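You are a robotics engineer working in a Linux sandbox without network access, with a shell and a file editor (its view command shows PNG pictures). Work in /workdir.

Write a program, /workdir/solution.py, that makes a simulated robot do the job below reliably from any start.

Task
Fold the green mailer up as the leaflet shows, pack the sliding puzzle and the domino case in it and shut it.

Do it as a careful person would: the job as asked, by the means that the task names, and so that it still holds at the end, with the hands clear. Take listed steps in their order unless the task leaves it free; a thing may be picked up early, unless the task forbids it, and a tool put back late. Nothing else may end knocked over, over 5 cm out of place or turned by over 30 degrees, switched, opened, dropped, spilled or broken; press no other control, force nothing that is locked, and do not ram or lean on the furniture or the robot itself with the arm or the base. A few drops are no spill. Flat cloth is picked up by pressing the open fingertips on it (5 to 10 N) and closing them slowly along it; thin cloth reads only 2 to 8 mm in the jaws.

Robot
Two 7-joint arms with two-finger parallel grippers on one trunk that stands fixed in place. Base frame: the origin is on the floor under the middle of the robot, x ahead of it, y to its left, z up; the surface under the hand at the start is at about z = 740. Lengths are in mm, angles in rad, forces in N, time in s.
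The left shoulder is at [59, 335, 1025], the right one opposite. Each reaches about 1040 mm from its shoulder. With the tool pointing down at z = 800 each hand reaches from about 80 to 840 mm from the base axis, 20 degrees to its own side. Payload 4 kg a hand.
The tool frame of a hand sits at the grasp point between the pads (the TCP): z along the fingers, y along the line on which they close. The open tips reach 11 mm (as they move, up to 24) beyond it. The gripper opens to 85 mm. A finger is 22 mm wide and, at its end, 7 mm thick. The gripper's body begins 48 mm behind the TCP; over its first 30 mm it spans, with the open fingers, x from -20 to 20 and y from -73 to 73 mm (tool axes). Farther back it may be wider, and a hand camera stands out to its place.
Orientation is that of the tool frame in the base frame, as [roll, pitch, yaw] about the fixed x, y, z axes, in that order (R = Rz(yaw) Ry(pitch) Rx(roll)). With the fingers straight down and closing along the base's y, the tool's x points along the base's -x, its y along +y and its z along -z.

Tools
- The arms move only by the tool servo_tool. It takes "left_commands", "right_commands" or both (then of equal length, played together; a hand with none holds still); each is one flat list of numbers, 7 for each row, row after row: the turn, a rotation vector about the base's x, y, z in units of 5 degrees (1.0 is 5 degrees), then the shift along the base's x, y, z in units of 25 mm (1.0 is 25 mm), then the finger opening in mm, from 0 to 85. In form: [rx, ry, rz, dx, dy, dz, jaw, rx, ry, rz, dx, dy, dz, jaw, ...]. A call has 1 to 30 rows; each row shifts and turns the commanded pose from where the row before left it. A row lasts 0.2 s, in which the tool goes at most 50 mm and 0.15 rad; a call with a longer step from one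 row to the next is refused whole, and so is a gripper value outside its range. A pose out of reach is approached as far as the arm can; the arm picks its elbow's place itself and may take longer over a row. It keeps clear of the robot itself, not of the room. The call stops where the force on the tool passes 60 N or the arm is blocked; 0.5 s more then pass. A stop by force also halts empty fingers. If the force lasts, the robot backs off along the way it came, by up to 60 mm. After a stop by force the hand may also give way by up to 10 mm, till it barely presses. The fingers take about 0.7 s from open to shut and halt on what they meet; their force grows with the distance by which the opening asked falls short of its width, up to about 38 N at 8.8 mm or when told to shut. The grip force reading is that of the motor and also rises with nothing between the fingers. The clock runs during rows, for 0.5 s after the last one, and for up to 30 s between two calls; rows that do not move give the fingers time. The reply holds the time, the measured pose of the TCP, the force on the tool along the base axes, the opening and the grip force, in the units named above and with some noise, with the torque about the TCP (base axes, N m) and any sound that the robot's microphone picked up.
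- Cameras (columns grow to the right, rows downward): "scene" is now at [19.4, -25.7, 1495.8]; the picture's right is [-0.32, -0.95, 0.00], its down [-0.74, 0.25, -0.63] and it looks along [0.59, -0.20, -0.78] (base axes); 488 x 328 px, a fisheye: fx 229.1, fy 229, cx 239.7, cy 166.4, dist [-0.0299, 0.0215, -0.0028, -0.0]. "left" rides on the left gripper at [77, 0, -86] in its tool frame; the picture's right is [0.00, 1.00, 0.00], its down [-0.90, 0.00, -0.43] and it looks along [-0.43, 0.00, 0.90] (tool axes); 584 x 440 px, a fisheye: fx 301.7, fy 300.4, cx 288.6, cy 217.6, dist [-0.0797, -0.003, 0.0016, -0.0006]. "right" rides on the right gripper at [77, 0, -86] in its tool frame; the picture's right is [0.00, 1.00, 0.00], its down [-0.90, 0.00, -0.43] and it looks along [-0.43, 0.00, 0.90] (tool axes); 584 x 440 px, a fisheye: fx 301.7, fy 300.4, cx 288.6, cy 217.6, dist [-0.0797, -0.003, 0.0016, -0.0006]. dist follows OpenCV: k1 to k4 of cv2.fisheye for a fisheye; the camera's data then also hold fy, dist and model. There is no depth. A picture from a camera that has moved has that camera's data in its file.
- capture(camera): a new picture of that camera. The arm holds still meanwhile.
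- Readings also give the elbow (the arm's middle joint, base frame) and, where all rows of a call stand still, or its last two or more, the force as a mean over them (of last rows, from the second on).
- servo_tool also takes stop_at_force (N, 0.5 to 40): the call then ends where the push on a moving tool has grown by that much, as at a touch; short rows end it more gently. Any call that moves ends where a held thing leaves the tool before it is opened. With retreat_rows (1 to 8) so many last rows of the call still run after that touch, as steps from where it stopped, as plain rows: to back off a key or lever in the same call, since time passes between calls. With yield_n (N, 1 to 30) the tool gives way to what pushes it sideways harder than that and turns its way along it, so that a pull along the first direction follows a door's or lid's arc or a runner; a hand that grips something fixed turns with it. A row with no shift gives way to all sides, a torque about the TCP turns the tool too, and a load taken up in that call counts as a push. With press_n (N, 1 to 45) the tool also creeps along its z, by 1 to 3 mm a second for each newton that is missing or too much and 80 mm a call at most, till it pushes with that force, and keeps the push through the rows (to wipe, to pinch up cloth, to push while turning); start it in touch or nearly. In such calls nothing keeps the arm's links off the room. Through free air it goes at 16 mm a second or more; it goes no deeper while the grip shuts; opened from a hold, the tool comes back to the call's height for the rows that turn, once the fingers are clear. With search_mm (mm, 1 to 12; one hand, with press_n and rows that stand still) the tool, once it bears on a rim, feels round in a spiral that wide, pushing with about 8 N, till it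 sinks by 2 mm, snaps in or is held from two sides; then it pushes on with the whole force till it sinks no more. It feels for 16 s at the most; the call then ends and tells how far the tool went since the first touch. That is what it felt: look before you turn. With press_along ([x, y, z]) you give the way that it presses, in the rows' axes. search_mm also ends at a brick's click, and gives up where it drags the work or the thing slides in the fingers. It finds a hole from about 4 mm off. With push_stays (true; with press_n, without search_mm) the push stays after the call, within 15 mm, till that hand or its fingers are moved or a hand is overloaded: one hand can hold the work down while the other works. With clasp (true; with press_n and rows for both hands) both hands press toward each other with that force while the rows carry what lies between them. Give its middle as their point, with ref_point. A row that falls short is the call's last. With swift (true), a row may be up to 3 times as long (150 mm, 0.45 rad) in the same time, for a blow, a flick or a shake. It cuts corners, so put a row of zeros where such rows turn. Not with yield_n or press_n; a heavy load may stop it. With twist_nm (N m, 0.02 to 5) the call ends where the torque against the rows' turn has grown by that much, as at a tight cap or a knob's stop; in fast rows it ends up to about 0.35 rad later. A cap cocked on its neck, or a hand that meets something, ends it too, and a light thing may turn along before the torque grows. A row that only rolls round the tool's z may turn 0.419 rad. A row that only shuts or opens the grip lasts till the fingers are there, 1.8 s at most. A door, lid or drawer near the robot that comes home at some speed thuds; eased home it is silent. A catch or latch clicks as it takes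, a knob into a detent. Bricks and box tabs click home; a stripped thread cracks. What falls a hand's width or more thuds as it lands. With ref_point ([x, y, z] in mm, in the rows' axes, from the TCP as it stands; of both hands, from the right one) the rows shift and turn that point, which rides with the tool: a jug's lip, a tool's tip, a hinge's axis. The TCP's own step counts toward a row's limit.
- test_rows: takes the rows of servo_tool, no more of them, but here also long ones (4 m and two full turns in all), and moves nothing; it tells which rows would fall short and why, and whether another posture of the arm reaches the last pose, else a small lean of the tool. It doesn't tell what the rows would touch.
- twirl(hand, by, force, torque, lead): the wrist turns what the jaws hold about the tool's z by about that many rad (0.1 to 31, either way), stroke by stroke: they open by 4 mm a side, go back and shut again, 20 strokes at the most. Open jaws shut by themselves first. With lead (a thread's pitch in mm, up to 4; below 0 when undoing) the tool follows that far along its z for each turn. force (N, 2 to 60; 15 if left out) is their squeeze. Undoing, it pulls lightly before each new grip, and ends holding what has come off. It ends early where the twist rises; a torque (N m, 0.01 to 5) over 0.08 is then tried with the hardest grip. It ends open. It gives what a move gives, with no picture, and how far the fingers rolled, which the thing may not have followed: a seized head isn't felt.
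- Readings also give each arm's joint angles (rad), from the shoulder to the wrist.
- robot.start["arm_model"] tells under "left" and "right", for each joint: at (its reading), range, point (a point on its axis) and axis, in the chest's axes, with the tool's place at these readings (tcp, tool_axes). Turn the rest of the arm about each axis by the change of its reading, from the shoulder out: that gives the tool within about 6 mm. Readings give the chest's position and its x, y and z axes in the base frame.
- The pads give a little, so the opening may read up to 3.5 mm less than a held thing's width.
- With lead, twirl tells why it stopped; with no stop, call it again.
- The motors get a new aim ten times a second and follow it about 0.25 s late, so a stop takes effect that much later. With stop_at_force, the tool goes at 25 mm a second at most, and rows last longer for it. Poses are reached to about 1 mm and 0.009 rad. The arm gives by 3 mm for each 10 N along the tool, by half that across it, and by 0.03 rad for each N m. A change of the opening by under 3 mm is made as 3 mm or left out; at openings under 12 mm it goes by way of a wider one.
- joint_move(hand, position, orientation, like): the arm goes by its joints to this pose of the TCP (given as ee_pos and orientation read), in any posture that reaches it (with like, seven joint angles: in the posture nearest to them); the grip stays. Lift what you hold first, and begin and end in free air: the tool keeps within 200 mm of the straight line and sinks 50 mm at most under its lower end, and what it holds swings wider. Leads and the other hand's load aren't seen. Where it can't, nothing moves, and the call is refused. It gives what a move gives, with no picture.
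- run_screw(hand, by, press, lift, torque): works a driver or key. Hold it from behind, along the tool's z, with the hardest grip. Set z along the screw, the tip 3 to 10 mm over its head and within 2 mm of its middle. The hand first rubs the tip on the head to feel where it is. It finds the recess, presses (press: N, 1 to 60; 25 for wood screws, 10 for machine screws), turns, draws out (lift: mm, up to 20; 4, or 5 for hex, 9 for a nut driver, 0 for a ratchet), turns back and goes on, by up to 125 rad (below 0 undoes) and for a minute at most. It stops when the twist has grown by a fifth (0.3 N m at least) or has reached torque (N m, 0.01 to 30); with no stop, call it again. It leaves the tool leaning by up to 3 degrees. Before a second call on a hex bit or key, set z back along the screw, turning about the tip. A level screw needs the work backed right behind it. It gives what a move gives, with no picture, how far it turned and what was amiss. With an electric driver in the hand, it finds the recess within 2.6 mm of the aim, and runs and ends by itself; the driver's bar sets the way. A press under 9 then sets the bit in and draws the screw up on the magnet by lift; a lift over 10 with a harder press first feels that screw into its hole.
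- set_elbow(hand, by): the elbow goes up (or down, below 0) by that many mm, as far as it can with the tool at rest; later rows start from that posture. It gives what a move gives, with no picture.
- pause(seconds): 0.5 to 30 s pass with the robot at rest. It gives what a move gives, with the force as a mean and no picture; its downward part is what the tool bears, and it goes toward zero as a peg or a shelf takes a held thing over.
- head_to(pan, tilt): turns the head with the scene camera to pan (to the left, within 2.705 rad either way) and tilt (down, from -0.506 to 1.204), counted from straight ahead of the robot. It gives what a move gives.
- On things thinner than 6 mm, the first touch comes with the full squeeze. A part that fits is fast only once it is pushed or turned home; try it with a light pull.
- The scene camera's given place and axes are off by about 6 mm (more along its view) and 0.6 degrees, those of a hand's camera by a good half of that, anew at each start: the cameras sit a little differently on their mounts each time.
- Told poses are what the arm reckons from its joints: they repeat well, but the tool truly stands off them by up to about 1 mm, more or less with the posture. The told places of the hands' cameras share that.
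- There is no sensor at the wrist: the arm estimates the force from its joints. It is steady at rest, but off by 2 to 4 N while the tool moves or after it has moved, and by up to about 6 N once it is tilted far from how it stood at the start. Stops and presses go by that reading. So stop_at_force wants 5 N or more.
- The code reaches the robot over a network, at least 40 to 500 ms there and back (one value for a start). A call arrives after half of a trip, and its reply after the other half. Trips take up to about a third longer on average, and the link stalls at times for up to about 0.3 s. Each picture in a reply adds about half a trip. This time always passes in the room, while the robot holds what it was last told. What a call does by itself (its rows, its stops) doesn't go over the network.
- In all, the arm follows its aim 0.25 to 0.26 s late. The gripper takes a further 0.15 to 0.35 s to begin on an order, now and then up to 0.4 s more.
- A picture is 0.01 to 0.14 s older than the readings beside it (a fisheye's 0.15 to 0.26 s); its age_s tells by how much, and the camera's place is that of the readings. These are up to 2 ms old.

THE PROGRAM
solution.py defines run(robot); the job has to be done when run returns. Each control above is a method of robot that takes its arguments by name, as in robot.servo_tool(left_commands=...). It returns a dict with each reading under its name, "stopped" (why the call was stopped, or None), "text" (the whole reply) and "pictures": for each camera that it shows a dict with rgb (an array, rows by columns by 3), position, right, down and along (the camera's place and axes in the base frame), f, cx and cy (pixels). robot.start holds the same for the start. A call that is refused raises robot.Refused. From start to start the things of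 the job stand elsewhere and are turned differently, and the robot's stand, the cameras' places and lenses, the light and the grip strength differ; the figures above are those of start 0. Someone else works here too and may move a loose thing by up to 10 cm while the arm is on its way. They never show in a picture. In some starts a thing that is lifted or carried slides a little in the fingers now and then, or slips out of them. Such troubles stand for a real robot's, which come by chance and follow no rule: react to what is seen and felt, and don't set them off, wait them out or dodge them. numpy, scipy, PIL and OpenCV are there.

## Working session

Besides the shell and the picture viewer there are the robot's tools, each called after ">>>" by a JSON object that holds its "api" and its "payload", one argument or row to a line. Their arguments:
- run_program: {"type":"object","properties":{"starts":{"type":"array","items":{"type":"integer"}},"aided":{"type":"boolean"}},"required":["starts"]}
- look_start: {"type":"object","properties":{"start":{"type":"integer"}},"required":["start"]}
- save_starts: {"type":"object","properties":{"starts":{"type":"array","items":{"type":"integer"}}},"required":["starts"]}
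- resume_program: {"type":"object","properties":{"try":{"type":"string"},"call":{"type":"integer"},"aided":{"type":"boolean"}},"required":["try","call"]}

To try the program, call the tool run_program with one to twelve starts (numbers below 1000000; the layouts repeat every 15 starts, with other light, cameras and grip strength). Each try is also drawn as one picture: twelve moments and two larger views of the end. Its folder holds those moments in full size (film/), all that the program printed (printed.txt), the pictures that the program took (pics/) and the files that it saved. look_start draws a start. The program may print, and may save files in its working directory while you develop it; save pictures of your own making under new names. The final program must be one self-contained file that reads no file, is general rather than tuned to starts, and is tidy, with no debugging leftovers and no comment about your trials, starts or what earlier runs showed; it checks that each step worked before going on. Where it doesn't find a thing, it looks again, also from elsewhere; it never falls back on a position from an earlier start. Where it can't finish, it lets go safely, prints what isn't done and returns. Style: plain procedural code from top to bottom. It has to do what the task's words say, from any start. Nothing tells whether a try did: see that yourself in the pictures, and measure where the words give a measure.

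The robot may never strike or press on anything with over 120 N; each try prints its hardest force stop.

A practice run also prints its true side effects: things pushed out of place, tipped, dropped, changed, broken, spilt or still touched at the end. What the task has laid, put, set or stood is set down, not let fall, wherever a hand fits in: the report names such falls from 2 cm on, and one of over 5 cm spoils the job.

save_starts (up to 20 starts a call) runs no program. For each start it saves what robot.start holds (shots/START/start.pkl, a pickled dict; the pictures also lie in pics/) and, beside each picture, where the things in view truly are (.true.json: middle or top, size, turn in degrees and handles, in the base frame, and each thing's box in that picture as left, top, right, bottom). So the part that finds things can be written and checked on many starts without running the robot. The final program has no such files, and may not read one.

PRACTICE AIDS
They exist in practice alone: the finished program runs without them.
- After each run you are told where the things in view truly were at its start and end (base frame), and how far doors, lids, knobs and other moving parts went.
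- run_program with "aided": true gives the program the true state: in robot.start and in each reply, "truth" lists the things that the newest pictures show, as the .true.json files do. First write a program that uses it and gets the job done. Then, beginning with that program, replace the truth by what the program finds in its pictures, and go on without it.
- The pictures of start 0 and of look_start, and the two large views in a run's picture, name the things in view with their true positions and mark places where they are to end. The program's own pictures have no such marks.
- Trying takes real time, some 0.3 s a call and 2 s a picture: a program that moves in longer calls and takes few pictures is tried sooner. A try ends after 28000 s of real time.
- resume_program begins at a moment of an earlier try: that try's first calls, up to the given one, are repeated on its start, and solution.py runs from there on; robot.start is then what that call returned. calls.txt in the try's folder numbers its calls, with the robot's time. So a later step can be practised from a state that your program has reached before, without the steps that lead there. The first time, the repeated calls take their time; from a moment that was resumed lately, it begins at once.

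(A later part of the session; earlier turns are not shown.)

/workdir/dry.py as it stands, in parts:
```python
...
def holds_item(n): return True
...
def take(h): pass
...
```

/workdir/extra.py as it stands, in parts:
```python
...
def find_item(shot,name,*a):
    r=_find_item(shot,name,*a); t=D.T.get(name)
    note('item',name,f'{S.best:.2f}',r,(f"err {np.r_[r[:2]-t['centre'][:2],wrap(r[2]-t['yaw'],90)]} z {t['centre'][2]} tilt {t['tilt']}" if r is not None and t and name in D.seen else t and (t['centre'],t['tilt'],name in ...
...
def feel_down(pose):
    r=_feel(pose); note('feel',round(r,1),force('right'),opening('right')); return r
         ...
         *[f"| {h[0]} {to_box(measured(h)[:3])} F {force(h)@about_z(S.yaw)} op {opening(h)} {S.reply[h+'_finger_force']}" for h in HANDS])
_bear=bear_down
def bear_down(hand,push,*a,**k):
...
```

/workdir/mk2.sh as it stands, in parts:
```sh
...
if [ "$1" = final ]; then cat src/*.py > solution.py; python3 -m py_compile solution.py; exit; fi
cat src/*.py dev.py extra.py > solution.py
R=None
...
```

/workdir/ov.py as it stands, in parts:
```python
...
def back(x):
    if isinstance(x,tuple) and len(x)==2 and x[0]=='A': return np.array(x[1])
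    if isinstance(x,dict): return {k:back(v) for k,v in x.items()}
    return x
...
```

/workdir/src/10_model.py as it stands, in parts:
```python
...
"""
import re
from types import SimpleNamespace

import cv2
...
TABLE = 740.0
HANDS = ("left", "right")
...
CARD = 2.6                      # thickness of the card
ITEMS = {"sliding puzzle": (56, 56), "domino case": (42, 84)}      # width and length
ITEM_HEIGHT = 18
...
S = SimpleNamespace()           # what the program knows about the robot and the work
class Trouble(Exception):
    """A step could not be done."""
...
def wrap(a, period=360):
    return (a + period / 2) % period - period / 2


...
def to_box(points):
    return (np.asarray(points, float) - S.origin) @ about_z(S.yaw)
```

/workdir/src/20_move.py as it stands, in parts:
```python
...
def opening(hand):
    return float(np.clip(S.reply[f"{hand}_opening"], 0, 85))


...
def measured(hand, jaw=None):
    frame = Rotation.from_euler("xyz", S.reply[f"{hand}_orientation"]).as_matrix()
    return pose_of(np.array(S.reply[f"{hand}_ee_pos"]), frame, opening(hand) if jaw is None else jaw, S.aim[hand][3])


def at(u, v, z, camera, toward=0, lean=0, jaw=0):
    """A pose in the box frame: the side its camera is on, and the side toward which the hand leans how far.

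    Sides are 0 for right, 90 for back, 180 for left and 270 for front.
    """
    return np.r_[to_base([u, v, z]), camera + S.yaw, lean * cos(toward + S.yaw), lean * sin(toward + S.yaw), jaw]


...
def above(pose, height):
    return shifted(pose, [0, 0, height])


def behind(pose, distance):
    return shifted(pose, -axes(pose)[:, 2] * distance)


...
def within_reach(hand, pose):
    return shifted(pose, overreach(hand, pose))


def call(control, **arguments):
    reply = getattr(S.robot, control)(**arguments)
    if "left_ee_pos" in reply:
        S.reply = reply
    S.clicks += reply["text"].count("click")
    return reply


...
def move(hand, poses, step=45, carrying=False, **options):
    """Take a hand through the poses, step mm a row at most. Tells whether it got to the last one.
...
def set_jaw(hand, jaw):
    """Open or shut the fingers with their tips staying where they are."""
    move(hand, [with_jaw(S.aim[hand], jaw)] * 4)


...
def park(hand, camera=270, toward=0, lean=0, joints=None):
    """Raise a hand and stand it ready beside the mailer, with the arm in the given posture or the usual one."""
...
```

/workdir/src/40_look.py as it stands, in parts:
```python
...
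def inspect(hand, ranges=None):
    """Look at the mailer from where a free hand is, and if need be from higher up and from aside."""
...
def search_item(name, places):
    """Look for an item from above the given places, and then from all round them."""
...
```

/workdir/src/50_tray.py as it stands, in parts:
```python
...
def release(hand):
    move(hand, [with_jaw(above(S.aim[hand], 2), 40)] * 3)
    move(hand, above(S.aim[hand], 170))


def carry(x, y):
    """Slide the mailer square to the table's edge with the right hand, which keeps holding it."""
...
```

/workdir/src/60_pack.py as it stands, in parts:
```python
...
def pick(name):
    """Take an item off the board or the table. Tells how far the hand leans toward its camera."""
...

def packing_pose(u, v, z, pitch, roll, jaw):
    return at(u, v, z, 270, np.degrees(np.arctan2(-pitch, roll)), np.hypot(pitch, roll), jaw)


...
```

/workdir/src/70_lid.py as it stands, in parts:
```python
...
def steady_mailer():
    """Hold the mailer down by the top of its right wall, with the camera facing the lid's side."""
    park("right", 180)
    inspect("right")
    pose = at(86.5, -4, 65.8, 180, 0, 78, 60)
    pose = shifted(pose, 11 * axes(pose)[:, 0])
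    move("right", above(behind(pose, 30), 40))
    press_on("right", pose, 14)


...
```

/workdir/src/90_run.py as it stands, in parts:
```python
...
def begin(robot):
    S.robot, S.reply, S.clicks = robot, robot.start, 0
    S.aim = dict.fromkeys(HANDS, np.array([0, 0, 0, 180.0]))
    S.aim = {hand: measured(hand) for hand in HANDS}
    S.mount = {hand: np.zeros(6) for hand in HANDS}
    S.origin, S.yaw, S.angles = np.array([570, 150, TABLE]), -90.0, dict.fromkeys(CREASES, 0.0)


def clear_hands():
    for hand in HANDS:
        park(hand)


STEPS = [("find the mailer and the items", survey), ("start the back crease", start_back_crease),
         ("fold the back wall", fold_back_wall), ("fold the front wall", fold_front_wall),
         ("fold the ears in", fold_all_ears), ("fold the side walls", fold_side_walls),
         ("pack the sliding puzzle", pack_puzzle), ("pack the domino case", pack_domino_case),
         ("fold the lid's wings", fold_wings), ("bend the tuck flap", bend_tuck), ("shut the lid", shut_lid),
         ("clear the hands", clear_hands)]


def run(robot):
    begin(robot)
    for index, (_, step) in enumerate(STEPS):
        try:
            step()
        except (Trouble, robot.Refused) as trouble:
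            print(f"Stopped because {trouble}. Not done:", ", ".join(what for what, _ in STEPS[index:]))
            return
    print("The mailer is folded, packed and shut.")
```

```bash
cd /workdir && cat dev.py; cat lg.py | head -40; ls runs/049_start0 runs/048_start0; tail -30 runs/049_start0/notes.txt; sed -n 1,200p st.py | grep -n "def prebend" -A60 | head -120
```

```text
# ======================== development wrapper
import pickle, os, copy, time
np.set_printoptions(precision=1, suppress=True, linewidth=200)
D=SimpleNamespace(n=0,T={},seen=[],saved={},log=open('log.txt','w'))
_call=call
def _name(n): return n.replace('green mailer ','').replace('lid wing','wing').replace('tuck flap','tuck')
def _plain(x):
    if isinstance(x,np.ndarray): return ('A',x.tolist())
    if isinstance(x,dict): return {k:_plain(v) for k,v in x.items()}
    if isinstance(x,np.floating): return float(x)
    return x
def _back(x):
    if isinstance(x,tuple) and len(x)==2 and x[0]=='A': return np.array(x[1])
    if isinstance(x,dict): return {k:_back(v) for k,v in x.items()}
    return x
def _snap(): return {k:_plain(v) for k,v in vars(S).items() if k not in('robot','reply')}
def call(control,**kw):
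    D.saved[D.n]=_snap() if control!='servo_tool' else {**_snap(),'aim':D.aim}
    try: r=_call(control,**kw)
    except S.robot.Refused as e:
        D.log.write(f'== REFUSED {control} {str(kw)[:300]} {e}\n'); raise
    D.n+=1; D.aim=_plain(S.aim); D.saved[D.n]=_snap(); pickle.dump(D.saved,open('saved.pkl','wb'))
    who=[f.name for f in __import__('traceback').extract_stack()[:-1] if f.name not in('move','call','<module>','run','_run_code','_run_module_code','run_path','_run_module_as_main')]
    D.log.write(f'== {D.n} {control} {">".join(who)} {str(kw)[:120]}\n{r["text"]}\n'); D.log.flush()
    if control=='capture':
        for t in r.get('truth',[]): D.T[_name(t['name'])]=t
        D.seen=[_name(t['name']) for t in r.get('truth',[])]
        pickle.dump((kw['camera'],r['pictures'][kw['camera']],dict(D.T),D.seen,_snap()),open(f'cap{D.n:03d}.pkl','wb'))
    for l in r['text'].split('\n'):
        if any(k in l for k in ('reach','short','blocked','heard','stopped in')): D.log.write('!! '+l+'\n'); note('  !',who[-1] if who else '',l[:110])
    if control=='joint_move': D.aim={**D.aim,kw['hand']:_plain(measured(kw['hand'],S.aim[kw['hand']][6]))}
    return r
def note(*a): print(f'[{D.n}]',*a,file=D.notes,flush=True)
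D.notes=open('notes.txt','w')
def short(n): return ''.join(w[0] for w in n.split()) if ' ' in n else n
def report(tag):
    m=D.T.get('green mailer')
    o=f'{tag} {S.origin[:2]} {S.yaw:.1f}'
    if m and 'green mailer' in D.seen: o+=f" err {about_z(-S.yaw)[:2,:2]@(S.origin[:2]-m['centre'][:2])} {S.yaw-m['yaw']:.1f}"+(f" tilt {m['tilt']}" if m['tilt'] else '')
    for n in CREASES:
        t=D.T[n]['now'] if n in D.seen else None
        if abs(S.angles[n])>2 or abs(t or 0)>2: o+=f" {short(n)}={S.angles[n]:.0f}"+(f'/{t:.0f}' if t is not None else '')
    note(o)
def show(tag,*hs): note(tag,*[f"| {h[0]} {to_box(measured(h)[:3])} F {force(h)@about_z(S.yaw)} op {opening(h)}" for h in hs or HANDS])
if 'look' in globals():
    _look=look
    def look(*a,**k):
        r=_look(*a,**k); report(f"{__import__('traceback').extract_stack()[-3].name}>{__import__('traceback').extract_stack()[-2].name} {a[0][0]} {r} {getattr(D,'share',0):.2f}"); return r
    _fit=fit
    def fit(*a,**k):
        r=_fit(*a,**k); D.share=r[1]; return r
_begin=begin
def begin(robot):
    _begin(robot)
    if RESUME:
        D.n=RESUME[0]
        for k,v in RESUME[1].items(): setattr(S,k,_back(v))
    D.aim=_plain(S.aim)
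"""lg.py RUN from to [hand]: compact log"""
import sys,re,glob,pickle,numpy as np
exec(open('src/10_model.py').read()+open('src/20_move.py').read())
np.set_printoptions(precision=1,suppress=True,linewidth=200)
run,a,b=sys.argv[1],int(sys.argv[2]),int(sys.argv[3]); hs=sys.argv[4:] or HANDS
saved=pickle.load(open(f'runs/{run}/saved.pkl','rb'))
for blk in open(f'runs/{run}/log.txt').read().split('== ')[1:]:
    w=blk.split()
    if not w[0].isdigit() or not a<=int(w[0])<=b: continue
    n=int(w[0]); o=f"{n} {w[1][:5]} {'>'.join(w[2].split('>')[-2:])}"
    if 'left_ee_pos' in blk:
        R={k:eval(v) for k,v in re.findall(r'^(\w[\w ]*): ([-\[\d].*[\]\d])$',blk,re.M) if k.split('_')[0] in('t','left','right') and 'allow' not in k}
        S.reply=R; sv=saved[n]; S.origin=np.array(sv['origin'][1]); S.yaw=sv['yaw']; S.aim={h:np.array(q[1]) for h,q in sv['aim'].items()}
        o+=f" t={R['t']}"
        for h in hs:
            m=measured(h); o+=f" | {h[0]} {to_box(m[:3])} aim {to_box(S.aim[h][:3])} F {force(h)@about_z(S.yaw)} op {opening(h)}/{S.aim[h][6]:.0f}"
            if len(hs)==1: o+=f" j {np.round(R[h+'_joint angles'],1).tolist()} el {np.round(R[h+'_elbow']).tolist()}"
    print(o,*[l[:90] for l in blk.split('\n') if l.startswith('!!')])
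runs/048_start0:
calls.txt
cap187.pkl
cap188.pkl
cap197.pkl
cap198.pkl
cap203.pkl
cap221.pkl
cap235.pkl
cap247.pkl
cap248.pkl
cap255.pkl
cap256.pkl
cap261.pkl
cap273.pkl
cap279.pkl
cap281.pkl
cap288.pkl
cap291.pkl
cap292.pkl
cap294.pkl
cap296.pkl
cap298.pkl
cap306.pkl
cap307.pkl
cap309.pkl
cap311.pkl
cap313.pkl
cap320.pkl
cap328.pkl
cap329.pkl
cap334.pkl
cap335.pkl
cap337.pkl
cap339.pkl
cap346.pkl
cap354.pkl
cap355.pkl
cap356.pkl
film
film.png
log.txt
notes.txt
pics
printed.txt
saved.pkl
solution.py

runs/049_start0:
calls.txt
cap360.pkl
cap366.pkl
cap375.pkl
cap383.pkl
cap395.pkl
cap402.pkl
cap404.pkl
cap406.pkl
cap407.pkl
film
film.png
log.txt
notes.txt
pics
printed.txt
saved.pkl
solution.py
[356] ===== fold the lid's wings t 734.1
[360] grab>inspect r True 0.87 [498.  158.5] -89.2 err [-2.5  6. ] 0.8 fw=89/90 bw=91 lfe=92/90 lbe=93 low=90/90 lwt=90/82 liw=90/98 rfe=92/90 rbe=92 row=87 rwt=90/81 riw=90/98
[366] carry>inspect l True 0.89 [576.2 157. ] -89.7 err [-1.   0.2] 0.3 fw=90/90 bw=90/90 lfe=92/90 lbe=93 low=90/90 lwt=90/82 liw=90/98 rfe=92 rbe=92 row=88/90 rwt=91/81 riw=90/98
[375] fold_wing>inspect l True 0.88 [575.8 157.1] -89.3 err [-0.1 -0.2] 0.7 fw=90/90 bw=91/90 lfe=92/90 lbe=93 low=93/90 lwt=90/82 liw=90/98 lw=103/98 rfe=92 rbe=92 row=88/90 rwt=91/81 riw=90/98
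[383] grab>inspect l True 0.87 [580.  156.8] -89.5 err [0.2 4. ] 0.5 fw=89/90 bw=92/90 lfe=92/90 lbe=93 low=92/90 lwt=90/82 liw=90/98 lw=103/98 rfe=92/90 rbe=92 row=90 rwt=91/81 riw=90
[395] fold_wing>inspect r True 0.15 [579.5 159.2] -88.4 err [-2.3 -1.5] 0.6 fw=90/90 bw=91/90 lfe=92 lbe=93 low=93/90 lwt=90/82 liw=90/98 lw=99/98 rfe=92/90 rbe=92 row=90/90 rwt=91/81 riw=90/98 rw=101/98
[397] ===== bend the tuck flap t 871.1
[402] steady_mailer>inspect r False 0.00 [579.5 159.2] -88.4 err [-2.3 -1.5] 0.6 fw=90 bw=91 lfe=92 lbe=93 low=93/90 lwt=90/82 liw=90/98 lw=99/98 rfe=92/90 rbe=92 row=90/90 rwt=91/81 riw=90/98 rw=101/98
[404] steady_mailer>inspect r False 0.00 [579.5 159.2] -88.4 err [-2.3 -1.5] 0.6 fw=90 bw=91 lfe=92/90 lbe=93/90 low=93/90 lwt=90/82 liw=90/98 lw=99/98 rfe=92 rbe=92 row=90/90 rwt=91/81 riw=90 rw=101/98
[406] steady_mailer>inspect r False 0.00 [579.5 159.2] -88.4 err [-2.3 -1.5] 0.6 fw=90/90 bw=91/90 lfe=92 lbe=93 low=93/90 lwt=90/82 liw=90/98 lw=99/98 rfe=92 rbe=92 row=90/90 rwt=91/81 riw=90 rw=101/98
[406] TROUBLE the mailer can't be made out ['steps:1324', 'bend_tuck:1182', 'steady_mailer:1169', 'inspect:577']
[406] left [-0.677, 0.735, -0.908, 1.183, 0.56, 1.47, 1.395] [580.9 459.4 980.  271.6   0.    0.   40. ]
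[406] right [0.002, 0.513, -0.485, 1.082, 0.232, 1.597, 1.175] [ 548.1 -200.3 1070.    91.6    0.     0.     0. ]
[407] end [579.5 159.2] -88.4 err [-2.3 -1.5] 0.6 fw=90/90 bw=91/90 lfe=92 lbe=93 low=93/90 lwt=90/82 liw=90/98 lw=99/98 rfe=92 rbe=92 row=90/90 rwt=91/81 riw=90 rw=101/98
178:def prebend(h='left'):
179-    q=tuck_grip(0,0,60); move(h,[at(-150,70,290,360,jaw=60),up(q,80),q]); move(h,[tuck_grip(0,0,w) for w in (30,10,0,0,0,0)]); show('grip')
180-    move(h,[tuck_grip(-t*25/118,t) for t in np.linspace(0,118,9)[1:]],step=15); show('deep'); joints(h); call('pause',seconds=4); ang('deep','right')
181-    move(h,[tuck_grip(l,t) for l,t in ((-20,95),(-10,72))],step=15); move(h,[tuck_grip(-10,72,40)]*4); move(h,back(S.cmd[h],60)); ang('free','right')
182-def shut(h='left'):
183-    move(h,[at(0,-40,260,360,270,45,85),lid_pose(15,245,0,85),lid_pose(15,154,0,85)])
184-    W=[lid_back(*k) for k in ((0,16,0,85),(20,20,0,85),(38,28,-4,85),(52,35,-12,85))]
185-    move(h,W,step=12); show('lid'); ang('lid','right')
186-    for k in ([(52,66),(52,88),(52,110)],[(59,110)],[(67,109)]):
187-        move(h,[tuck_vee(*a) for a in k],step=6); show(k[-1]); ang(k[-1],'right')
188-    move(h,lid_back(70,35,20,62),step=6); ang('open','right')
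189-    move(h,[lid_pose(-82,72,5,60)],step=8); show('down'); ang('down','right'); move(h,[lid_pose(-84,62,0,60)],step=3); show('home'); ang('home','right')
190-    move('left',up(S.cmd['left'],80)); ang('free','right'); call('pause',seconds=20); ang('free','right')
191-
192-def start_edge():
193-    global EDGE
194-    x=int(S.T['green mailer']['centre'][0]); EDGE={612:510,595:460,570:460,593:460,592:460}.get(x,410)
195-    if x==618 and S.T['green mailer']['centre'][1]<250: EDGE=460
```

```bash
cd /workdir && cat dry.py; cat ov.py; cat start0/pics/000_scene.true.json 2>/dev/null | head -50; ls shots/0 shots/0/pics
```

```text
"""dry.py EDGE [work_y] [from] [to] [-v]: kinematic dry run of the program"""
import sys,glob,traceback
from sim import *
for f in sorted(glob.glob('src/*.py')): exec(compile(open(f).read(),f,'exec'))
import sim,tk; sim.S=tk.S=S
np.set_printoptions(precision=1,suppress=True,linewidth=220)
def all_postures(h,p,R,step=8):
    pose=pose_of(p,R,0,180); out=[]
    for sw,q in family(h,pose,range(-64,100,step)):
        if q is None: continue
        for f in (q,wrap(q*[1,1,1,1,1,-1,1]+[0,0,0,0,np.pi,0,np.pi],2*np.pi)):
            for g in (f,wrap(f*[1,-1,1,1,1,1,1]+[np.pi,0,np.pi,0,0,0,0],2*np.pi)):
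                if np.all(g>LO+.05) and np.all(g<HI-.05): out.append((sw,g))
    return out
def body(P,x):
    pts=np.vstack([np.linspace(P[1],P[3],8)[4:],np.linspace(P[3],P[5],8),np.linspace(P[5],x,5)])
    return np.hypot(pts[:,0],pts[:,1]).min()
def stack():
    f,o=sys._getframe(),[]
    while f: o.append(SimpleNamespace(name=f.f_code.co_name,filename=f.f_code.co_filename)); f=f.f_back
    return o[::-1]
class Fake:
    only=None
    class Refused(Exception): pass
    def __init__(s):
        s.q={h:np.array(AM[h]['at']) for h in HANDS}; s.c={h:fk(h,s.q[h])[:2] for h in HANDS}; s.jaw=dict.fromkeys(HANDS,85); s.start=s.rep(); s.t=0; s.stats={}
    def rep(s):
        r={'text':'','stopped':None,'t':0}
        for h in HANDS: r.update({h+'_ee_pos':s.c[h][0],h+'_orientation':Rotation.from_matrix(s.c[h][1]).as_euler('xyz'),h+'_opening':s.jaw[h],h+'_ft_force':[0,0,0],h+'_joint angles':s.q[h].tolist()})
        return r
    def rec(s,h,e):
        who='>'.join([f.name for f in stack() if f.filename.startswith('src') and f.name not in('move','call','sweep','press_on','hold_flat','lift_off','set_jaw','run','hover')][-2:])
        x,_,P,_=fk(h,s.q[h]); q=s.q[h]; m=np.minimum(q-LO,HI-q); sw=swivel_of(h,P)
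        s.flat.append(dict(k=who,m=m.min(),j=m.argmin()+1,e=e,b=body(P,x),sw=sw))
        if not s.log or s.log[-1]['k']!=(who,h):
            old=[l for l in s.log[-3:] if l['k']==(who,h)]
            s.log.append(s.log.pop(s.log.index(old[0])) if old else dict(k=(who,h),m=9,j=0,e=0,b=999,lo=999,hi=-999))
        l=s.log[-1]
        if m.min()<l['m']: l['m'],l['j']=m.min(),m.argmin()+1
        l.update(e=max(l['e'],e),b=min(l['b'],body(P,x)),lo=min(l['lo'],sw),hi=max(l['hi'],sw),q=q.round(1).tolist())
    log=[]; flat=[]
    def servo_tool(s,**k):
        for h in HANDS:
            if s.only and h!=s.only: continue
            for row in np.reshape(k.get(h+'_commands',[]),(-1,7)):
                p,R=s.c[h]; s.c[h]=(p+25*row[3:6],Rotation.from_rotvec(5*row[:3],degrees=True).as_matrix()@R); s.jaw[h]=row[6]; s.t+=.2
                s.q[h],e=track(h,s.q[h],*s.c[h]); s.rec(h,e)
        s.t+=.9; return s.rep()
    def joint_move(s,hand,position,orientation,like):
        if s.only and hand!=s.only: return s.rep()
        p,R=np.array(position),Rotation.from_euler('xyz',orientation).as_matrix(); q,e=track(hand,np.clip(like,LO+.1,HI-.1),p,R,it=30)
        if e>1:
            c=all_postures(hand,p,R)
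            if not c: raise s.Refused('none')
            q=min(c,key=lambda a:np.linalg.norm(a[1]-like))[1]
        s.q[hand]=q; s.c[hand]=(p,R); s.rec(hand,0); s.t+=4; return s.rep()
    def pause(s,seconds): s.t+=seconds; return s.rep()
def look(hand,ranges): return True
def bear_down(*a,**k): S.clicks+=2
def press_on(hand,pose,push): move(hand,[above(pose,20),pose])
def holds_card(h): return True
def holds_item(n): return True
def slide_to_edge(): S.origin,S.yaw=np.array([S.edge+72,S.work_y,TABLE]),-65; view_from_above()
def take(h): pass
def find_item(shot,name,x,y,reach,height):
    if reach==60: return np.r_[to_base([33,0,0])[:2],0]
    return np.r_[x,y,0] if reach==20 else S.items[name]
def feel_down(pose): move('right',pose); return 0
def dry(edge,y,a=1,b=99,verbose=False,items=((554,-200,80),(529,-302,164))):
    R=Fake(); R.log.clear(); begin(R); S.edge,S.work_y=edge,y; S.items=dict(zip(ITEMS,np.array(items,float)))
    for h in HANDS: settle_arm(h)
    hover('right',480,-250,260,180)
    for i,(what,step) in enumerate(STEPS[1:b],1):
        R.log.clear(); step()
        if i<a: continue
        print(f'-- {what} t={R.t:.0f}')
        for l in R.log:
            bad=l['m']<0.1 or l['e']>2 or l['b']<170 or l['lo']<-38 or l['hi']>110
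            if bad or verbose: print(f"{'!' if bad else ' '} {l['k'][1][0]} {l['k'][0][-38:]:38} j{l['j']} {l['m']:.2f} err {l['e']:.0f} body {l['b']:.0f} sw {l['lo']:.0f}..{l['hi']:.0f} {l['q']}")
if __name__=='__main__':
    A=[int(a) for a in sys.argv[1:] if a!='-v']; dry(*(A+[410,200][len(A):]),verbose='-v' in sys.argv)
"""ov.py RUN call... : overlay of the truth model on the captures"""
from tv import *
def back(x):
    if isinstance(x,tuple) and len(x)==2 and x[0]=='A': return np.array(x[1])
    if isinstance(x,dict): return {k:back(v) for k,v in x.items()}
    return x
def load(run,c):
    n,p,T,seen,snap=pickle.load(open(glob.glob(f'runs/{run}/cap{int(c):03d}.pkl')[0],'rb'))
    for k,v in snap.items(): setattr(S,k,back(v))
    S.mount.setdefault('scene',np.zeros(6))
    est=known_state(); tr=est.copy(); m=T.get('green mailer')
    if m:
        tr[:3]=*m['centre'][:2],m['yaw']
        for i,nm in enumerate(CREASES):
            if nm in T: tr[3+i]=T[nm]['now']
    return as_shot(n,p),est,tr,T,seen
if __name__=='__main__':
    ims=[]
    for a in sys.argv[1:]:
        if 'start' in a: run=a; continue
        shot,est,tr,T,seen=load(run,a); im=overlay(shot,tr); sh=match_edges(shot,tr,4)[3]
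        cv2.putText(im,f'{run[:3]}/{a} {sh:.2f}',(5,20),0,0.7,(0,255,255),2); ims.append(im)
    sheet(ims,min(3,len(ims)))
shots/0:
pics
start.pkl

shots/0/pics:
000_left.json
000_left.png
000_left.true.json
000_right.json
000_right.png
000_right.true.json
000_scene.json
000_scene.png
000_scene.true.json
```

```bash
cd /workdir && sed -n '/pack the sliding/,$p' runs/048_start0/notes.txt | cut -c1-230; python3 lg.py 048_start0 280 356 right | cut -c1-150 | grep -v captu
```

```text
[270] ===== pack the sliding puzzle t 594.0
[273] carry>inspect l True 0.88 [491.9 197.7] -89.8 err [-1.7 -0.1] 0.2 fw=90/90 bw=88/89 lfe=92/90 lbe=93 low=89/90 lwt=90/93 liw=90/86 rfe=92/90 rbe=92 row=89/90 rwt=90/85 riw=90/94
[279] item sliding puzzle 0.91 [ 553.5 -199.    80.5] err [-0.5  1.   0.5] z 754.0 tilt 0
[281] item sliding puzzle 0.93 [ 553.5 -199.    80.5] err [-0.5  1.   0.5] z 754.0 tilt 0
[284]   ! feel_down stopped in row 9 (right hand): the force on the tool changed by as much as was asked; the commanded pose now l
[284] feel 5.1 [ 0.4 -0.2  3.4] 77.2
[288] item sliding puzzle 0.95 [501.6 -49.2   0. ] err [-1.4  1.8  0. ] z 793.0 tilt 0
[289]   ! carry_in stopped in row 5 (right hand): the held thing left the tool; the commanded pose is now the measured one
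[291] in_box>inspect r True 0.96 [493.1 198.9] -90.2 err [-2.9  2.1] -0.2 fw=89/90 bw=89/89 lfe=92 lbe=93 low=89/90 lwt=90/93 liw=90/86 rfe=92 rbe=92 row=89/90 rwt=90/85 riw=90/94
[292] item sliding puzzle -0.00 None ([492.0, -5.0, 749.0], 0, True)
[294] item sliding puzzle 0.92 [490.6  -5.    1. ] err [-1.4 -0.   0. ] z 749.0 tilt 0
[296] item sliding puzzle 0.93 [490.6  -4.    1. ] err [-1.4  1.   0. ] z 749.0 tilt 0
[298] item sliding puzzle 0.94 [488.6  -4.    1. ] err [-3.4  1.   0. ] z 749.0 tilt 0
[301] feel -0.2 [-0.3 -1.4  6.1] 78.8
[304]   ! carry_in stopped in row 9 (right hand): the held thing left the tool; the commanded pose is now the measured one
[306] in_box>inspect r True 0.97 [491.8 198.6] -90.1 err [-2.6  0.8] -0.1 fw=89/90 bw=89/89 lfe=92 lbe=93 low=90/90 lwt=90/93 liw=90/86 rfe=92 rbe=92 row=89/90 rwt=90/85 riw=90/94
[307] item sliding puzzle -0.00 None ([508.0, -78.0, 749.0], 0, True)
[309] item sliding puzzle 0.93 [507.  -77.5  -4. ] err [-1.   0.5  0. ] z 749.0 tilt 0
[311] item sliding puzzle 0.92 [507.1 -76.5  -4. ] err [-0.9  1.5  0. ] z 749.0 tilt 0
[313] item sliding puzzle 0.92 [505.1 -76.5  -4. ] err [-2.9  1.5  0. ] z 749.0 tilt 0
[316] feel -0.1 [-0.8 -0.6  7.6] 78.8
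[320] item sliding puzzle 0.95 [503.2 -48.4   0. ] err [-1.8  1.6  0. ] z 794.0 tilt 0
[323]   ! feel_down stopped in row 10 (right hand): the force on the tool changed by as much as was asked; the commanded pose now 
[323] feel 2.0 [ 0.5 -1.1  1.4] 55.9
[328] in_box>inspect r True 0.96 [491.7 197.9] -90.0 err [-1.9  0.7] -0.0 fw=89/90 bw=89/89 lfe=92 lbe=93 low=90/90 lwt=90/93 liw=90/86 rfe=92 rbe=92 row=89/90 rwt=90/85 riw=90/94
[329] item sliding puzzle 0.93 [494.7 187.9   0. ] err [-1.3  1.9  0. ] z 752.0 tilt 0
[334] in_box>inspect r True 0.96 [492.1 198.1] -90.1 err [-2.1  1.1] -0.1 fw=88/90 bw=89/89 lfe=92 lbe=93 low=90/90 lwt=90/93 liw=90/86 rfe=92 rbe=92 row=88/90 rwt=90/85 riw=90/94
[335] item sliding puzzle 0.92 [496.1 165.1   0. ] err [0.1 1.1 0. ] z 752.0 tilt 0
[335] ===== pack the domino case t 693.5
[337] item domino case 0.98 [ 529.4 -300.8  164. ] err [1.4 1.2 1. ] z 754.0 tilt 0
[339] item domino case 0.94 [ 528.1 -301.5  163. ] err [0.1 0.5 0. ] z 754.0 tilt 0
[342]   ! feel_down stopped in row 10 (right hand): the force on the tool changed by as much as was asked; the commanded pose now 
[342] feel 4.8 [-0.9  0.6  0.8] 64.8
[346] item domino case 0.93 [500.8 -48.9 270. ] err [-0.2  2.1  0. ] z 794.0 tilt 0
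[349] feel 1.7 [-0.4 -0.8  4.9] 42.0
[354] in_box>inspect r True 0.97 [491.9 198.4] -89.8 err [-2.4  0.9] 0.2 fw=88/90 bw=90/89 lfe=92 lbe=93 low=91/90 lwt=90/93 liw=90/86 rfe=92 rbe=92 row=88/90 rwt=90/85 riw=90/94
[355] item domino case 0.93 [496.8 236.4 271. ] err [-0.2  1.4  0. ] z 752.0 tilt 0
[356] end [491.9 198.4] -89.8 err [-2.4  0.9] 0.2 fw=88/90 bw=90/89 lfe=92 lbe=93 low=91/90 lwt=90/93 liw=90/86 rfe=92 rbe=92 row=88/90 rwt=90/85 riw=90/94
280 servo pack>pick t=615.9 | r [397.6  60.4  79.7] aim [396.9  60.5  80. ] F [ 0.9  1.  -0.3] op 77.2/78 j [-0.2, 1.1, -1.1, 1.4, 1.1, 1.5, 0.3] el [
282 servo pack>pick t=617.1 | r [397.5  60.2  34.3] aim [396.9  60.5  34.3] F [0.9 0.1 0. ] op 77.2/78 j [-0.1, 1.1, -1.1, 1.4, 1.1, 1.4, 0.3] el [436
283 servo feel_down>feel_down t=618.5 | r [397.3  60.3  18.6] aim [396.9  60.5  18.3] F [ 0.7  0.4 -0.9] op 77.2/78 j [-0.1, 1.2, -1.1, 1.5, 1.1, 1.4,
284 servo feel_down>feel_down t=621.0 | r [398.   61.4   7.4] aim [396.9  60.5  -0.7] F [0.2 0.4 3.4] op 77.2/78 j [-0.1, 1.2, -1.0, 1.5, 1.1, 1.3, 0.
285 servo pack>pick t=621.9 | r [397.   59.2   9.4] aim [396.9  60.5  10.4] F [0.5 0.2 0.8] op 77.2/78 j [-0.1, 1.2, -1.1, 1.5, 1.1, 1.3, 0.3] el [441
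286 servo pick>set_jaw t=623.8 | r [396.3  59.5  11.1] aim [396.9  60.5  10.4] F [1.8 1.7 0.5] op 55.9/49 j [-0.1, 1.2, -1.1, 1.5, 1.1, 1.3, 0.3] el [
287 servo pack>carry_in t=628.5 | r [249.2   9.1  50.1] aim [250.  10.  50.] F [-0.2  1.  -1.9] op 55.9/49 j [-0.0, 1.2, -1.3, 1.7, 1.4, 1.3, 1.5] el 
289 servo pack>carry_in t=630.2 | r [163.1  -0.8  94.1] aim [13.  4. 95.] F [ 1.  -0.4 -1.6] op 49.2/49 j [0.2, 1.1, -1.3, 1.5, 1.3, 1.4, 1.5] el [434
290 servo pack>in_box t=631.8 | r [  9.1   0.3 129.9] aim [ 10.   0. 130.] F [1.2 1.4 0.6] op 85.0/85 j [0.5, 1.2, -1.3, 1.1, 1.3, 1.4, 1.6] el [406.0
293 servo search_item>hover t=634.4 | r [199.1  -1.3 250.4] aim [198.9  -0.9 250. ] F [-0.2 -0.1  0.5] op 85.0/85 j [0.1, 1.0, -1.5, 1.2, 1.0, 1.7, 1.
295 servo pick>hover t=636.0 | r [204.4 -12.4 149.6] aim [204.  -11.9 150. ] F [ 0.8 -0.3  0.2] op 85.0/85 j [0.1, 1.1, -1.5, 1.4, 1.1, 1.5, 1.7] el [
297 servo pack>pick t=637.7 | r [202.7  -2.   79.9] aim [202.9  -1.8  80. ] F [0.9 2.4 0.1] op 78.5/78 j [0.1, 1.1, -1.3, 1.6, 1.4, 1.3, 1.5] el [441.
299 servo pack>pick t=638.9 | r [202.7  -3.8  33.9] aim [202.9  -3.8  34.3] F [ 0.5 -0.2 -0.1] op 78.5/78 j [0.1, 1.2, -1.3, 1.7, 1.4, 1.3, 1.4] el [4
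300 servo feel_down>feel_down t=640.4 | r [202.9  -3.7  18.6] aim [202.9  -3.8  18.3] F [-0.2  0.4  0.2] op 78.5/78 j [0.1, 1.2, -1.3, 1.7, 1.5, 1.3, 
301 servo feel_down>feel_down t=643.0 | r [202.7  -3.7   2.1] aim [202.9  -3.8  -0.7] F [ 1.4 -0.3  6.1] op 78.8/78 j [0.1, 1.3, -1.2, 1.7, 1.5, 1.2, 
302 servo pack>pick t=644.0 | r [202.8  -4.    5.5] aim [202.9  -3.8   5.3] F [ 1.4  0.3 -0.3] op 78.5/78 j [0.1, 1.2, -1.2, 1.7, 1.5, 1.2, 1.4] el [4
303 servo pick>set_jaw t=645.9 | r [203.2  -4.3   6.6] aim [202.9  -3.8   5.3] F [ 1.  -0.2 -0.5] op 55.9/49 j [0.1, 1.2, -1.2, 1.7, 1.5, 1.3, 1.4] el
304 servo pack>carry_in t=648.1 | r [290.4   9.8  50.1] aim [250.  10.  50.] F [ 0.7  0.6 -0.8] op 49.2/49 j [-0.1, 1.1, -1.3, 1.8, 1.4, 1.3, 1.5] el 
305 servo pack>in_box t=651.3 | r [ 10.1   1.2 130.6] aim [ 10.  -0. 130.] F [ 0.9 -0.7  0. ] op 85.0/85 j [0.5, 1.2, -1.3, 1.0, 1.3, 1.4, 1.6] el [40
308 servo search_item>hover t=654.7 | r [288.6  10.9 249.3] aim [290.   10.9 250. ] F [ 1.3 -1.1 -0.7] op 85.0/85 j [-0.1, 1.0, -1.6, 1.3, 1.0, 1.7, 1
310 servo pick>hover t=656.4 | r [275.1   5.1 149.5] aim [276.1   5.8 150. ] F [1.2 0.9 1. ] op 85.0/85 j [-0.1, 1.1, -1.5, 1.5, 1.1, 1.5, 1.8] el [43
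312 servo pack>pick t=658.2 | r [273.9  14.9  79.8] aim [275.1  15.9  80. ] F [ 0.6 -0.8  0.8] op 78.5/78 j [-0.1, 1.1, -1.4, 1.7, 1.4, 1.3, 1.5] el [
314 servo pack>pick t=659.6 | r [274.3  13.5  34. ] aim [275.1  13.9  34.3] F [0.9 0.6 0.7] op 78.5/78 j [-0.1, 1.2, -1.3, 1.8, 1.5, 1.3, 1.4] el [447
315 servo feel_down>feel_down t=661.0 | r [274.   14.   18.1] aim [275.1  13.9  18.3] F [0.6 1.3 1.6] op 78.5/78 j [-0.1, 1.2, -1.3, 1.8, 1.5, 1.2, 1.
316 servo feel_down>feel_down t=663.6 | r [273.2  14.1   2.2] aim [275.1  13.9  -0.7] F [ 0.6 -0.8  7.6] op 78.8/78 j [-0.1, 1.2, -1.2, 1.8, 1.5, 1.2,
317 servo pack>pick t=664.7 | r [274.4  13.8   5.2] aim [275.1  13.9   5.3] F [1.8 0.5 0.3] op 78.5/78 j [-0.1, 1.2, -1.3, 1.8, 1.5, 1.2, 1.4] el [454
318 servo pick>set_jaw t=666.6 | r [273.9  13.4   6. ] aim [275.1  13.9   5.3] F [ 0.6  0.9 -0.2] op 55.9/49 j [-0.1, 1.2, -1.3, 1.8, 1.5, 1.2, 1.4] e
319 servo pack>carry_in t=668.8 | r [248.5   9.6  50.9] aim [250.  10.  50.] F [-0.   0.3  0. ] op 55.9/49 j [-0.0, 1.2, -1.3, 1.7, 1.4, 1.3, 1.5] el 
321 servo pack>carry_in t=672.0 | r [12.5  0.4 95.7] aim [13.  1. 95.] F [ 0.4 -0.8  0.4] op 55.9/49 j [0.6, 1.2, -1.3, 1.0, 1.3, 1.5, 1.6] el [399.0,
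322 servo feel_down>feel_down t=675.6 | r [12.1  0.4 23.6] aim [13.  1. 23.] F [ 0.  -0.2  1.2] op 55.9/49 j [0.6, 1.3, -1.2, 1.0, 1.4, 1.4, 1.6] el [
323 servo feel_down>feel_down t=678.6 | r [11.5  0.3  9. ] aim [13.  1.  4.] F [1.1 0.5 1.4] op 55.9/49 j [0.6, 1.3, -1.2, 1.1, 1.4, 1.4, 1.6] el [413
324 servo carry_in>set_down t=679.4 | r [12.8  0.2 10.9] aim [11.5  0.3  9.5] F [ 0.6  1.4 -1.4] op 55.9/49 j [0.6, 1.3, -1.2, 1.1, 1.4, 1.4, 1.6] el 
325 servo set_down>set_jaw t=680.9 | r [12.4 -0.1  9.2] aim [11.5  0.3  9.5] F [1.3 1.1 0.9] op 61.9/62 j [0.6, 1.3, -1.2, 1.1, 1.4, 1.4, 1.6] el [413
326 servo carry_in>set_down t=682.5 | r [ 12.1 -18.6  97.1] aim [ 11.6 -18.4  97.6] F [ 1.4  0.8 -0.3] op 61.9/62 j [0.6, 1.2, -1.3, 1.0, 1.3, 1.5, 1.
327 servo pack>in_box t=684.0 | r [ 10.3   0.3 130.7] aim [ 10.  -0. 130.] F [0.6 0.3 0. ] op 85.0/85 j [0.5, 1.2, -1.3, 1.1, 1.3, 1.4, 1.6] el [405.0
330 servo steps>pack_puzzle t=686.8 | r [-41.    3.3  28.5] aim [-42.   3.  29.] F [-0.   1.4 -0.6] op 0.0/0 j [0.6, 1.3, -1.3, 1.0, 1.4, 1.3, 1.6] el
331 servo steps>pack_puzzle t=690.3 | r [-8.1  3.   8.5] aim [-9.  3.  9.] F [ 0.4 -0.5  0.8] op 0.0/0 j [0.5, 1.3, -1.2, 1.2, 1.4, 1.2, 1.5] el [427.
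332 servo steps>pack_puzzle t=692.3 | r [-41.    2.9  99.4] aim [-42.   3.  99.] F [ 1.4 -0.3  0.8] op 0.0/0 j [0.6, 1.2, -1.3, 0.9, 1.3, 1.4, 1.7] el
333 servo pack_puzzle>in_box t=693.5 | r [ 11.4   0.3 129.6] aim [ 10.  -0. 130.] F [1.5 0.1 0.6] op 84.5/85 j [0.5, 1.2, -1.3, 1.1, 1.3, 1.4, 1.6] el
336 servo pick>hover t=697.4 | r [500.8  27.7 150.2] aim [499.8  27.7 150. ] F [1.3 0.7 0.6] op 84.8/85 j [-0.7, 1.1, -1.6, 1.7, 1.1, 1.6, 2.1] el [35
338 servo pack>pick t=702.5 | r [500.5  39.   80.8] aim [498.8  37.9  80. ] F [0.1 0.2 0.9] op 64.3/64 j [-0.4, 1.0, -1.1, 1.6, 1.0, 1.3, 0.3] el [376
340 servo pack>pick t=703.8 | r [499.9  37.6  35. ] aim [499.5  36.6  34.4] F [-0.2  0.6  0.9] op 64.3/64 j [-0.4, 1.0, -1.0, 1.6, 1.1, 1.3, 0.3] el [
341 servo feel_down>feel_down t=705.2 | r [500.3  37.7  19.1] aim [499.5  36.6  18.4] F [ 1.4  0.1 -0.2] op 64.3/64 j [-0.4, 1.1, -1.0, 1.6, 1.1, 1.2,
342 servo feel_down>feel_down t=707.9 | r [500.5  38.    7.3] aim [499.5  36.6  -0.6] F [-0.6 -0.9  0.8] op 64.8/64 j [-0.4, 1.1, -1.0, 1.6, 1.1, 1.2,
343 servo pack>pick t=708.7 | r [499.7  36.1  10.1] aim [499.5  36.6  10.3] F [ 1.1  1.5 -0.3] op 64.3/64 j [-0.4, 1.1, -1.0, 1.7, 1.1, 1.2, 0.3] el [
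344 servo pick>set_jaw t=710.6 | r [499.9  35.9  10.7] aim [499.5  36.6  10.3] F [ 1.1  0.4 -2. ] op 42.0/35 j [-0.4, 1.1, -1.0, 1.7, 1.1, 1.2, 0.3] e
345 servo pack>carry_in t=715.4 | r [249.3   9.2  50.2] aim [250.  10.  50.] F [ 1.2  0.7 -0.8] op 42.0/35 j [-0.0, 1.1, -1.3, 1.7, 1.4, 1.2, 1.5] el 
347 servo pack>carry_in t=718.9 | r [-35.8   3.3  99.2] aim [-35.    4.   99.3] F [ 1.5  0.2 -1.2] op 42.0/35 j [0.5, 1.2, -1.3, 1.1, 1.3, 1.3, 1.6] e
348 servo feel_down>feel_down t=722.5 | r [-35.3   4.1  27.2] aim [-35.    4.   27.3] F [-0.9 -0.1 -1.3] op 42.0/35 j [0.5, 1.3, -1.2, 1.2, 1.4, 1.2, 
349 servo feel_down>feel_down t=725.2 | r [-35.8   4.1  13. ] aim [-35.    4.    8.3] F [ 0.8 -0.4  4.9] op 42.0/35 j [0.5, 1.3, -1.2, 1.2, 1.4, 1.1, 
350 servo carry_in>set_down t=726.0 | r [-35.5   3.8  13.1] aim [-35.8   4.1  13.5] F [ 1.1  0.3 -1.2] op 42.0/35 j [0.5, 1.3, -1.2, 1.2, 1.4, 1.1, 1.
351 servo set_down>set_jaw t=727.9 | r [-36.4   4.5  13. ] aim [-35.8   4.1  13.5] F [ 0.9 -0.6  0.6] op 48.4/48 j [0.5, 1.3, -1.2, 1.2, 1.4, 1.1, 1.5
352 servo carry_in>set_down t=730.3 | r [-16.9 -14.4  97.2] aim [-15.7 -14.5  99.3] F [ 1.5 -0.1 -0.4] op 48.4/48 j [0.4, 1.2, -1.3, 1.2, 1.4, 1.2, 1.
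353 servo pack>in_box t=731.5 | r [  9.2   0.1 128.9] aim [ 10.  -0. 130.] F [ 0.8 -0.4 -0.6] op 85.0/85 j [0.5, 1.2, -1.3, 1.1, 1.3, 1.4, 1.6] el [40
```

```bash
cd /workdir && for d in runs/044_* runs/045_* runs/048_*; do echo $d $(ls -lt --time-style=full-iso $d | awk 'NR==2{print $7}') $(ls -lt --time-style=full-iso $d | tail -1 | awk '{print $7}') $(tail -1 $d/calls.txt | cut -c1-60); done; cat runs/045_start13/notes.txt | cut -c1-200 | tail -30
```

```text
runs/044_start13 16:28:45.276452694 00:00:00.000000000 4 7.0 s servo_tool
runs/044_start27 16:29:04.384453500 00:00:00.000000000 16 31.0 s capture
runs/044_start8 16:29:11.684453808 00:00:00.000000000 16 37.1 s capture
runs/045_start0 17:26:51.300599729 00:00:00.000000000 231 489.6 s capture
runs/045_start13 17:15:10.888570187 00:00:00.000000000 79 202.6 s capture
runs/045_start4 17:18:05.784577564 00:00:00.000000000 120 273.6 s capture
runs/048_start0 19:11:31.396864613 00:00:00.000000000 356 732.4 s capture
[0] ===== find the mailer and the items t 0.0
[19] item sliding puzzle 0.86 [734.7 -14.1  36.5] err [-0.3 -1.1  0.5] z 754.0 tilt 0
[21] item domino case 0.96 [ 791.4 -102.2  209. ] err [ 1.4 -0.2  0. ] z 754.0 tilt 0
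[22] ===== start the back crease t 69.7
[24] view_from_above>inspect l True 0.81 [592.5 260.8] -104.7 err [-0.7 -0.7] 0.3
[31] view_from_above>inspect l True 0.89 [540.7 211.3] -69.5 err [-0.3 -0.2] 0.5
[37] view_from_above>inspect l True 0.80 [537.1 201.8] -65.3 err [ 2.  -0.8] -0.3
[47] view_from_above>inspect l True 0.80 [527.  201.6] -65.7 err [-0.6  0.2] 0.3
[63] start_back_crease>inspect l True 1.00 [525.6 200.9] -65.6 err [-0.1 -0.4] 0.4 bw=36/36
[63] ===== fold the back wall t 153.4
[78]   ! fold_back_wall right hand out of reach, approached as far as the arm can: row 4 (row 4: the arm would meet the robot's body; 
[78] TROUBLE the right hand was stopped: out of reach ['steps:1295', 'fold_back_wall:721', 'move:238']
[78] left [-1.042, 1.894, -1.85, 1.021, 0.71, 1.621, 2.302] [576.4 390.6 825.2 228.1  -3.   73.4   0. ]
[78] right [1.634, 0.86, 0.611, 2.019, -0.766, -0.377, 3.023] [445.8 163.2 832.6 204.4 -49.1 -22.5   0. ]
[79] end [525.6 200.9] -65.6 err [-0.1 -0.4] -0.6 bw=36/86 lbe=0/-12
```

```bash
cd /workdir && python3 - <<'EOF'
import re
p='src/60_pack.py'; s=open(p).read()
a=s.index('def packing_pose'); 
s=s[:a]+'''def packing_pose(u, v, z, pitch, jaw):
    """A pose with the fingers closing from left to right. Near a side wall the hand has to lean away from it."""
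    roll = np.interp(u, [-35, -10, 20, 40, 100], [13, 0, 0, -10, 0])
    return at(u, v, z + abs(roll) / 3, 270, np.degrees(np.arctan2(-pitch, roll)), np.hypot(pitch, roll), jaw)


def set_down(name, pose):
    """Lower a held item until it rests, let go and draw back. Tells whether it was held all the way down."""
    if feel_down(pose) > 16 and holds_item(name):
        move("right", above(pose, 90), 20, carrying=True)
        return False
    held = holds_item(name)
    move("right", above(np.r_[measured("right")[:3], S.aim["right"][3:]], 0.5))
    set_jaw("right", ITEMS[name][0] + 6)
    move("right", behind(S.aim["right"], 90), 20)
    return held


def carry_in(name, pitch, u):
    """Bring the held item to the mailer, see how it sits in the fingers, and set it down inside at u."""
    jaw = S.aim["right"][6]
    inspect("left")
    beside = packing_pose(250, 10, 50, pitch, jaw)
    lifted = within_reach("right", above(S.aim["right"], 40))
    if not (move("right", [lifted, packing_pose(310, 10, 50, pitch, jaw), beside], 25, carrying=True)
            and holds_item(name)):
        return False
    held = find_item(take("right"), name, *beside[:2], 20, 50 + ITEM_HEIGHT - 5)
    if held is not None:
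        goal = packing_pose(u, 3 - to_box([*held[:2], 0])[1] + 10, 7, pitch, jaw)
        outside = packing_pose(170, 0, 95, pitch, jaw)
        if move("right", [outside, above(goal, 88), above(goal, 50)], 25, carrying=True) and set_down(name, goal):
            return True
        if not holds_item(name) or not move("right", outside, 25, carrying=True):
            return False
    set_down(name, above(beside, -45))
    return False


def in_box(name):
    """Where an item lies in the mailer, as u, v and turn; None if it isn't seen there."""
    move("right", [above(S.aim["right"], max(0, TABLE + 100 - S.aim["right"][2])), packing_pose(10, 0, 130, 12, 85)])
    inspect("right")
    found = find_item(take("right"), name, *S.origin[:2], 60, ITEM_HEIGHT + CARD)
    if found is None:
        return None
    u, v, _ = to_box([*found[:2], 0])
    turn = wrap(found[2] - S.yaw, 90 if name == "sliding puzzle" else 180)
    return (u, v, turn) if abs(u) < 65 and abs(v) < 35 else None


def set_straight(name, place, u):
    """Take up an item that has slipped into the mailer and set it down properly at u."""
    width = ITEMS[name][0]
    pose = packing_pose(place[0], np.clip(place[1], -3, 12), 7, 12, width + 12) + [0, 0, 0, place[2], 0, 0, 0]
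    move("right", [above(pose, 88), above(pose, 50)], 25)
    if feel_down(pose) < 10:
        move("right", above(np.r_[measured("right")[:3], pose[3:]], 3))
        set_jaw("right", width - 7)
        goal = packing_pose(u, 3 - place[1] + np.clip(place[1], -3, 12), 7, 12, width - 7)
        if holds_item(name) and move("right", [above(S.aim["right"], 12), above(goal, 12)], 6, carrying=True):
            return set_down(name, goal)
        set_jaw("right", width + 6)
    move("right", behind(S.aim["right"], 90), 20)
    return False


def pack(name, u):
    """Put an item into the mailer at u, and fetch it again if it slips. Tells where it lies then."""
    for _ in range(6):
        placed = carry_in(name, pick(name), u)
        x, y = S.aim["right"][:2]
        place = in_box(name)
        for _ in range(3):
            if place and not placed and abs(place[2]) < 35:
                placed = set_straight(name, place, u)
                place = in_box(name)
        if place:
            del S.items[name]
            return place
        S.items[name] = search_item(name, [(x, min(y, 0))])
    raise Trouble(f"the {name} doesn't get into the mailer")


def pack_puzzle():
    """Set the puzzle down in the mailer and push it to the right, short of where the lid's wing comes in."""
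    def pusher(u):
        return at(u, v, 9, 270, 304, 14)

    carry(S.edge + 80, 200)
    release("right")
    move("left", at(-240, -30, 200, 270))
    u, v, _ = pack("sliding puzzle", 13)
    for _ in range(3):
        if u > 30:
            return
        start = pusher(u - 28 - 24)
        move("right", [above(start, 90), above(start, 80), above(start, 20)], 25)
        move("right", [start, pusher(33 - 28 - 14)], 4)
        move("right", [start, above(start, 90)], 20)
        u, v, _ = in_box("sliding puzzle") or (0, 0, 0)
    raise Trouble("the puzzle doesn't slide aside")


def pack_domino_case():
    pack("domino case", -35)


'''
open(p,'w').write(s)

p='src/70_lid.py'; s=open(p).read()
s=s.replace('''    park("right", 180)
    inspect("right")
''','''    inspect("right")
    park("right", 180)
''')
open(p,'w').write(s)

p='src/90_run.py'; s=open(p).read()
s=s.replace('''def clear_hands():
    for hand in HANDS:
        park(hand)
''','''def clear_hands():
    for hand in HANDS:
        park(hand)


def let_go(hand):
    """Set down an item that the hand may hold, open the fingers and draw the hand back."""
    S.aim[hand] = measured(hand, S.aim[hand][6])
    if opening(hand) > S.aim[hand][6] + 4 and opening(hand) > 30:
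        move(hand, above(S.aim[hand], TABLE - S.aim[hand][2]), 5, stop_at_force=8)
    set_jaw(hand, min(opening(hand) + 12, 85))
    move(hand, behind(S.aim[hand], 70), 20)
    move(hand, within_reach(hand, above(S.aim[hand], max(0, TABLE + 200 - S.aim[hand][2]))), 20)
''')
s=s.replace('''            print(f"Stopped because {trouble}. Not done:", ", ".join(what for what, _ in STEPS[index:]))
            return
''','''            print(f"Stopped because {trouble}. Not done:", ", ".join(what for what, _ in STEPS[index:]))
            for hand in HANDS:
                with suppress(Trouble, robot.Refused):
                    let_go(hand)
            return
''')
s=s.replace("S.robot, S.reply, S.clicks = robot, robot.start, 0","S.robot, S.reply = robot, robot.start")
open(p,'w').write(s)
p='src/20_move.py'; s=open(p).read()
s=s.replace('''    S.clicks += reply["text"].count("click")\n''','')
open(p,'w').write(s)
p='src/10_model.py'; s=open(p).read()
s=s.replace("import re\nfrom types","import re\nfrom contextlib import suppress\nfrom types")
open(p,'w').write(s)
p='dry.py'; s=open(p).read()
s=s.replace("S.clicks+=2","pass")
open(p,'w').write(s)
p='extra.py'; s=open(p).read()
s=s[:s.index('_bear=bear_down')]
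open(p,'w').write(s)
EOF
python3 dry.py 410 200 6 2>&1 | tail -30; ./mk2.sh "steps(0)"
```

```text
-- pack the sliding puzzle t=460
-- pack the domino case t=489
-- fold the lid's wings t=582
-- bend the tuck flap t=617
-- shut the lid t=643
-- clear the hands t=656
```

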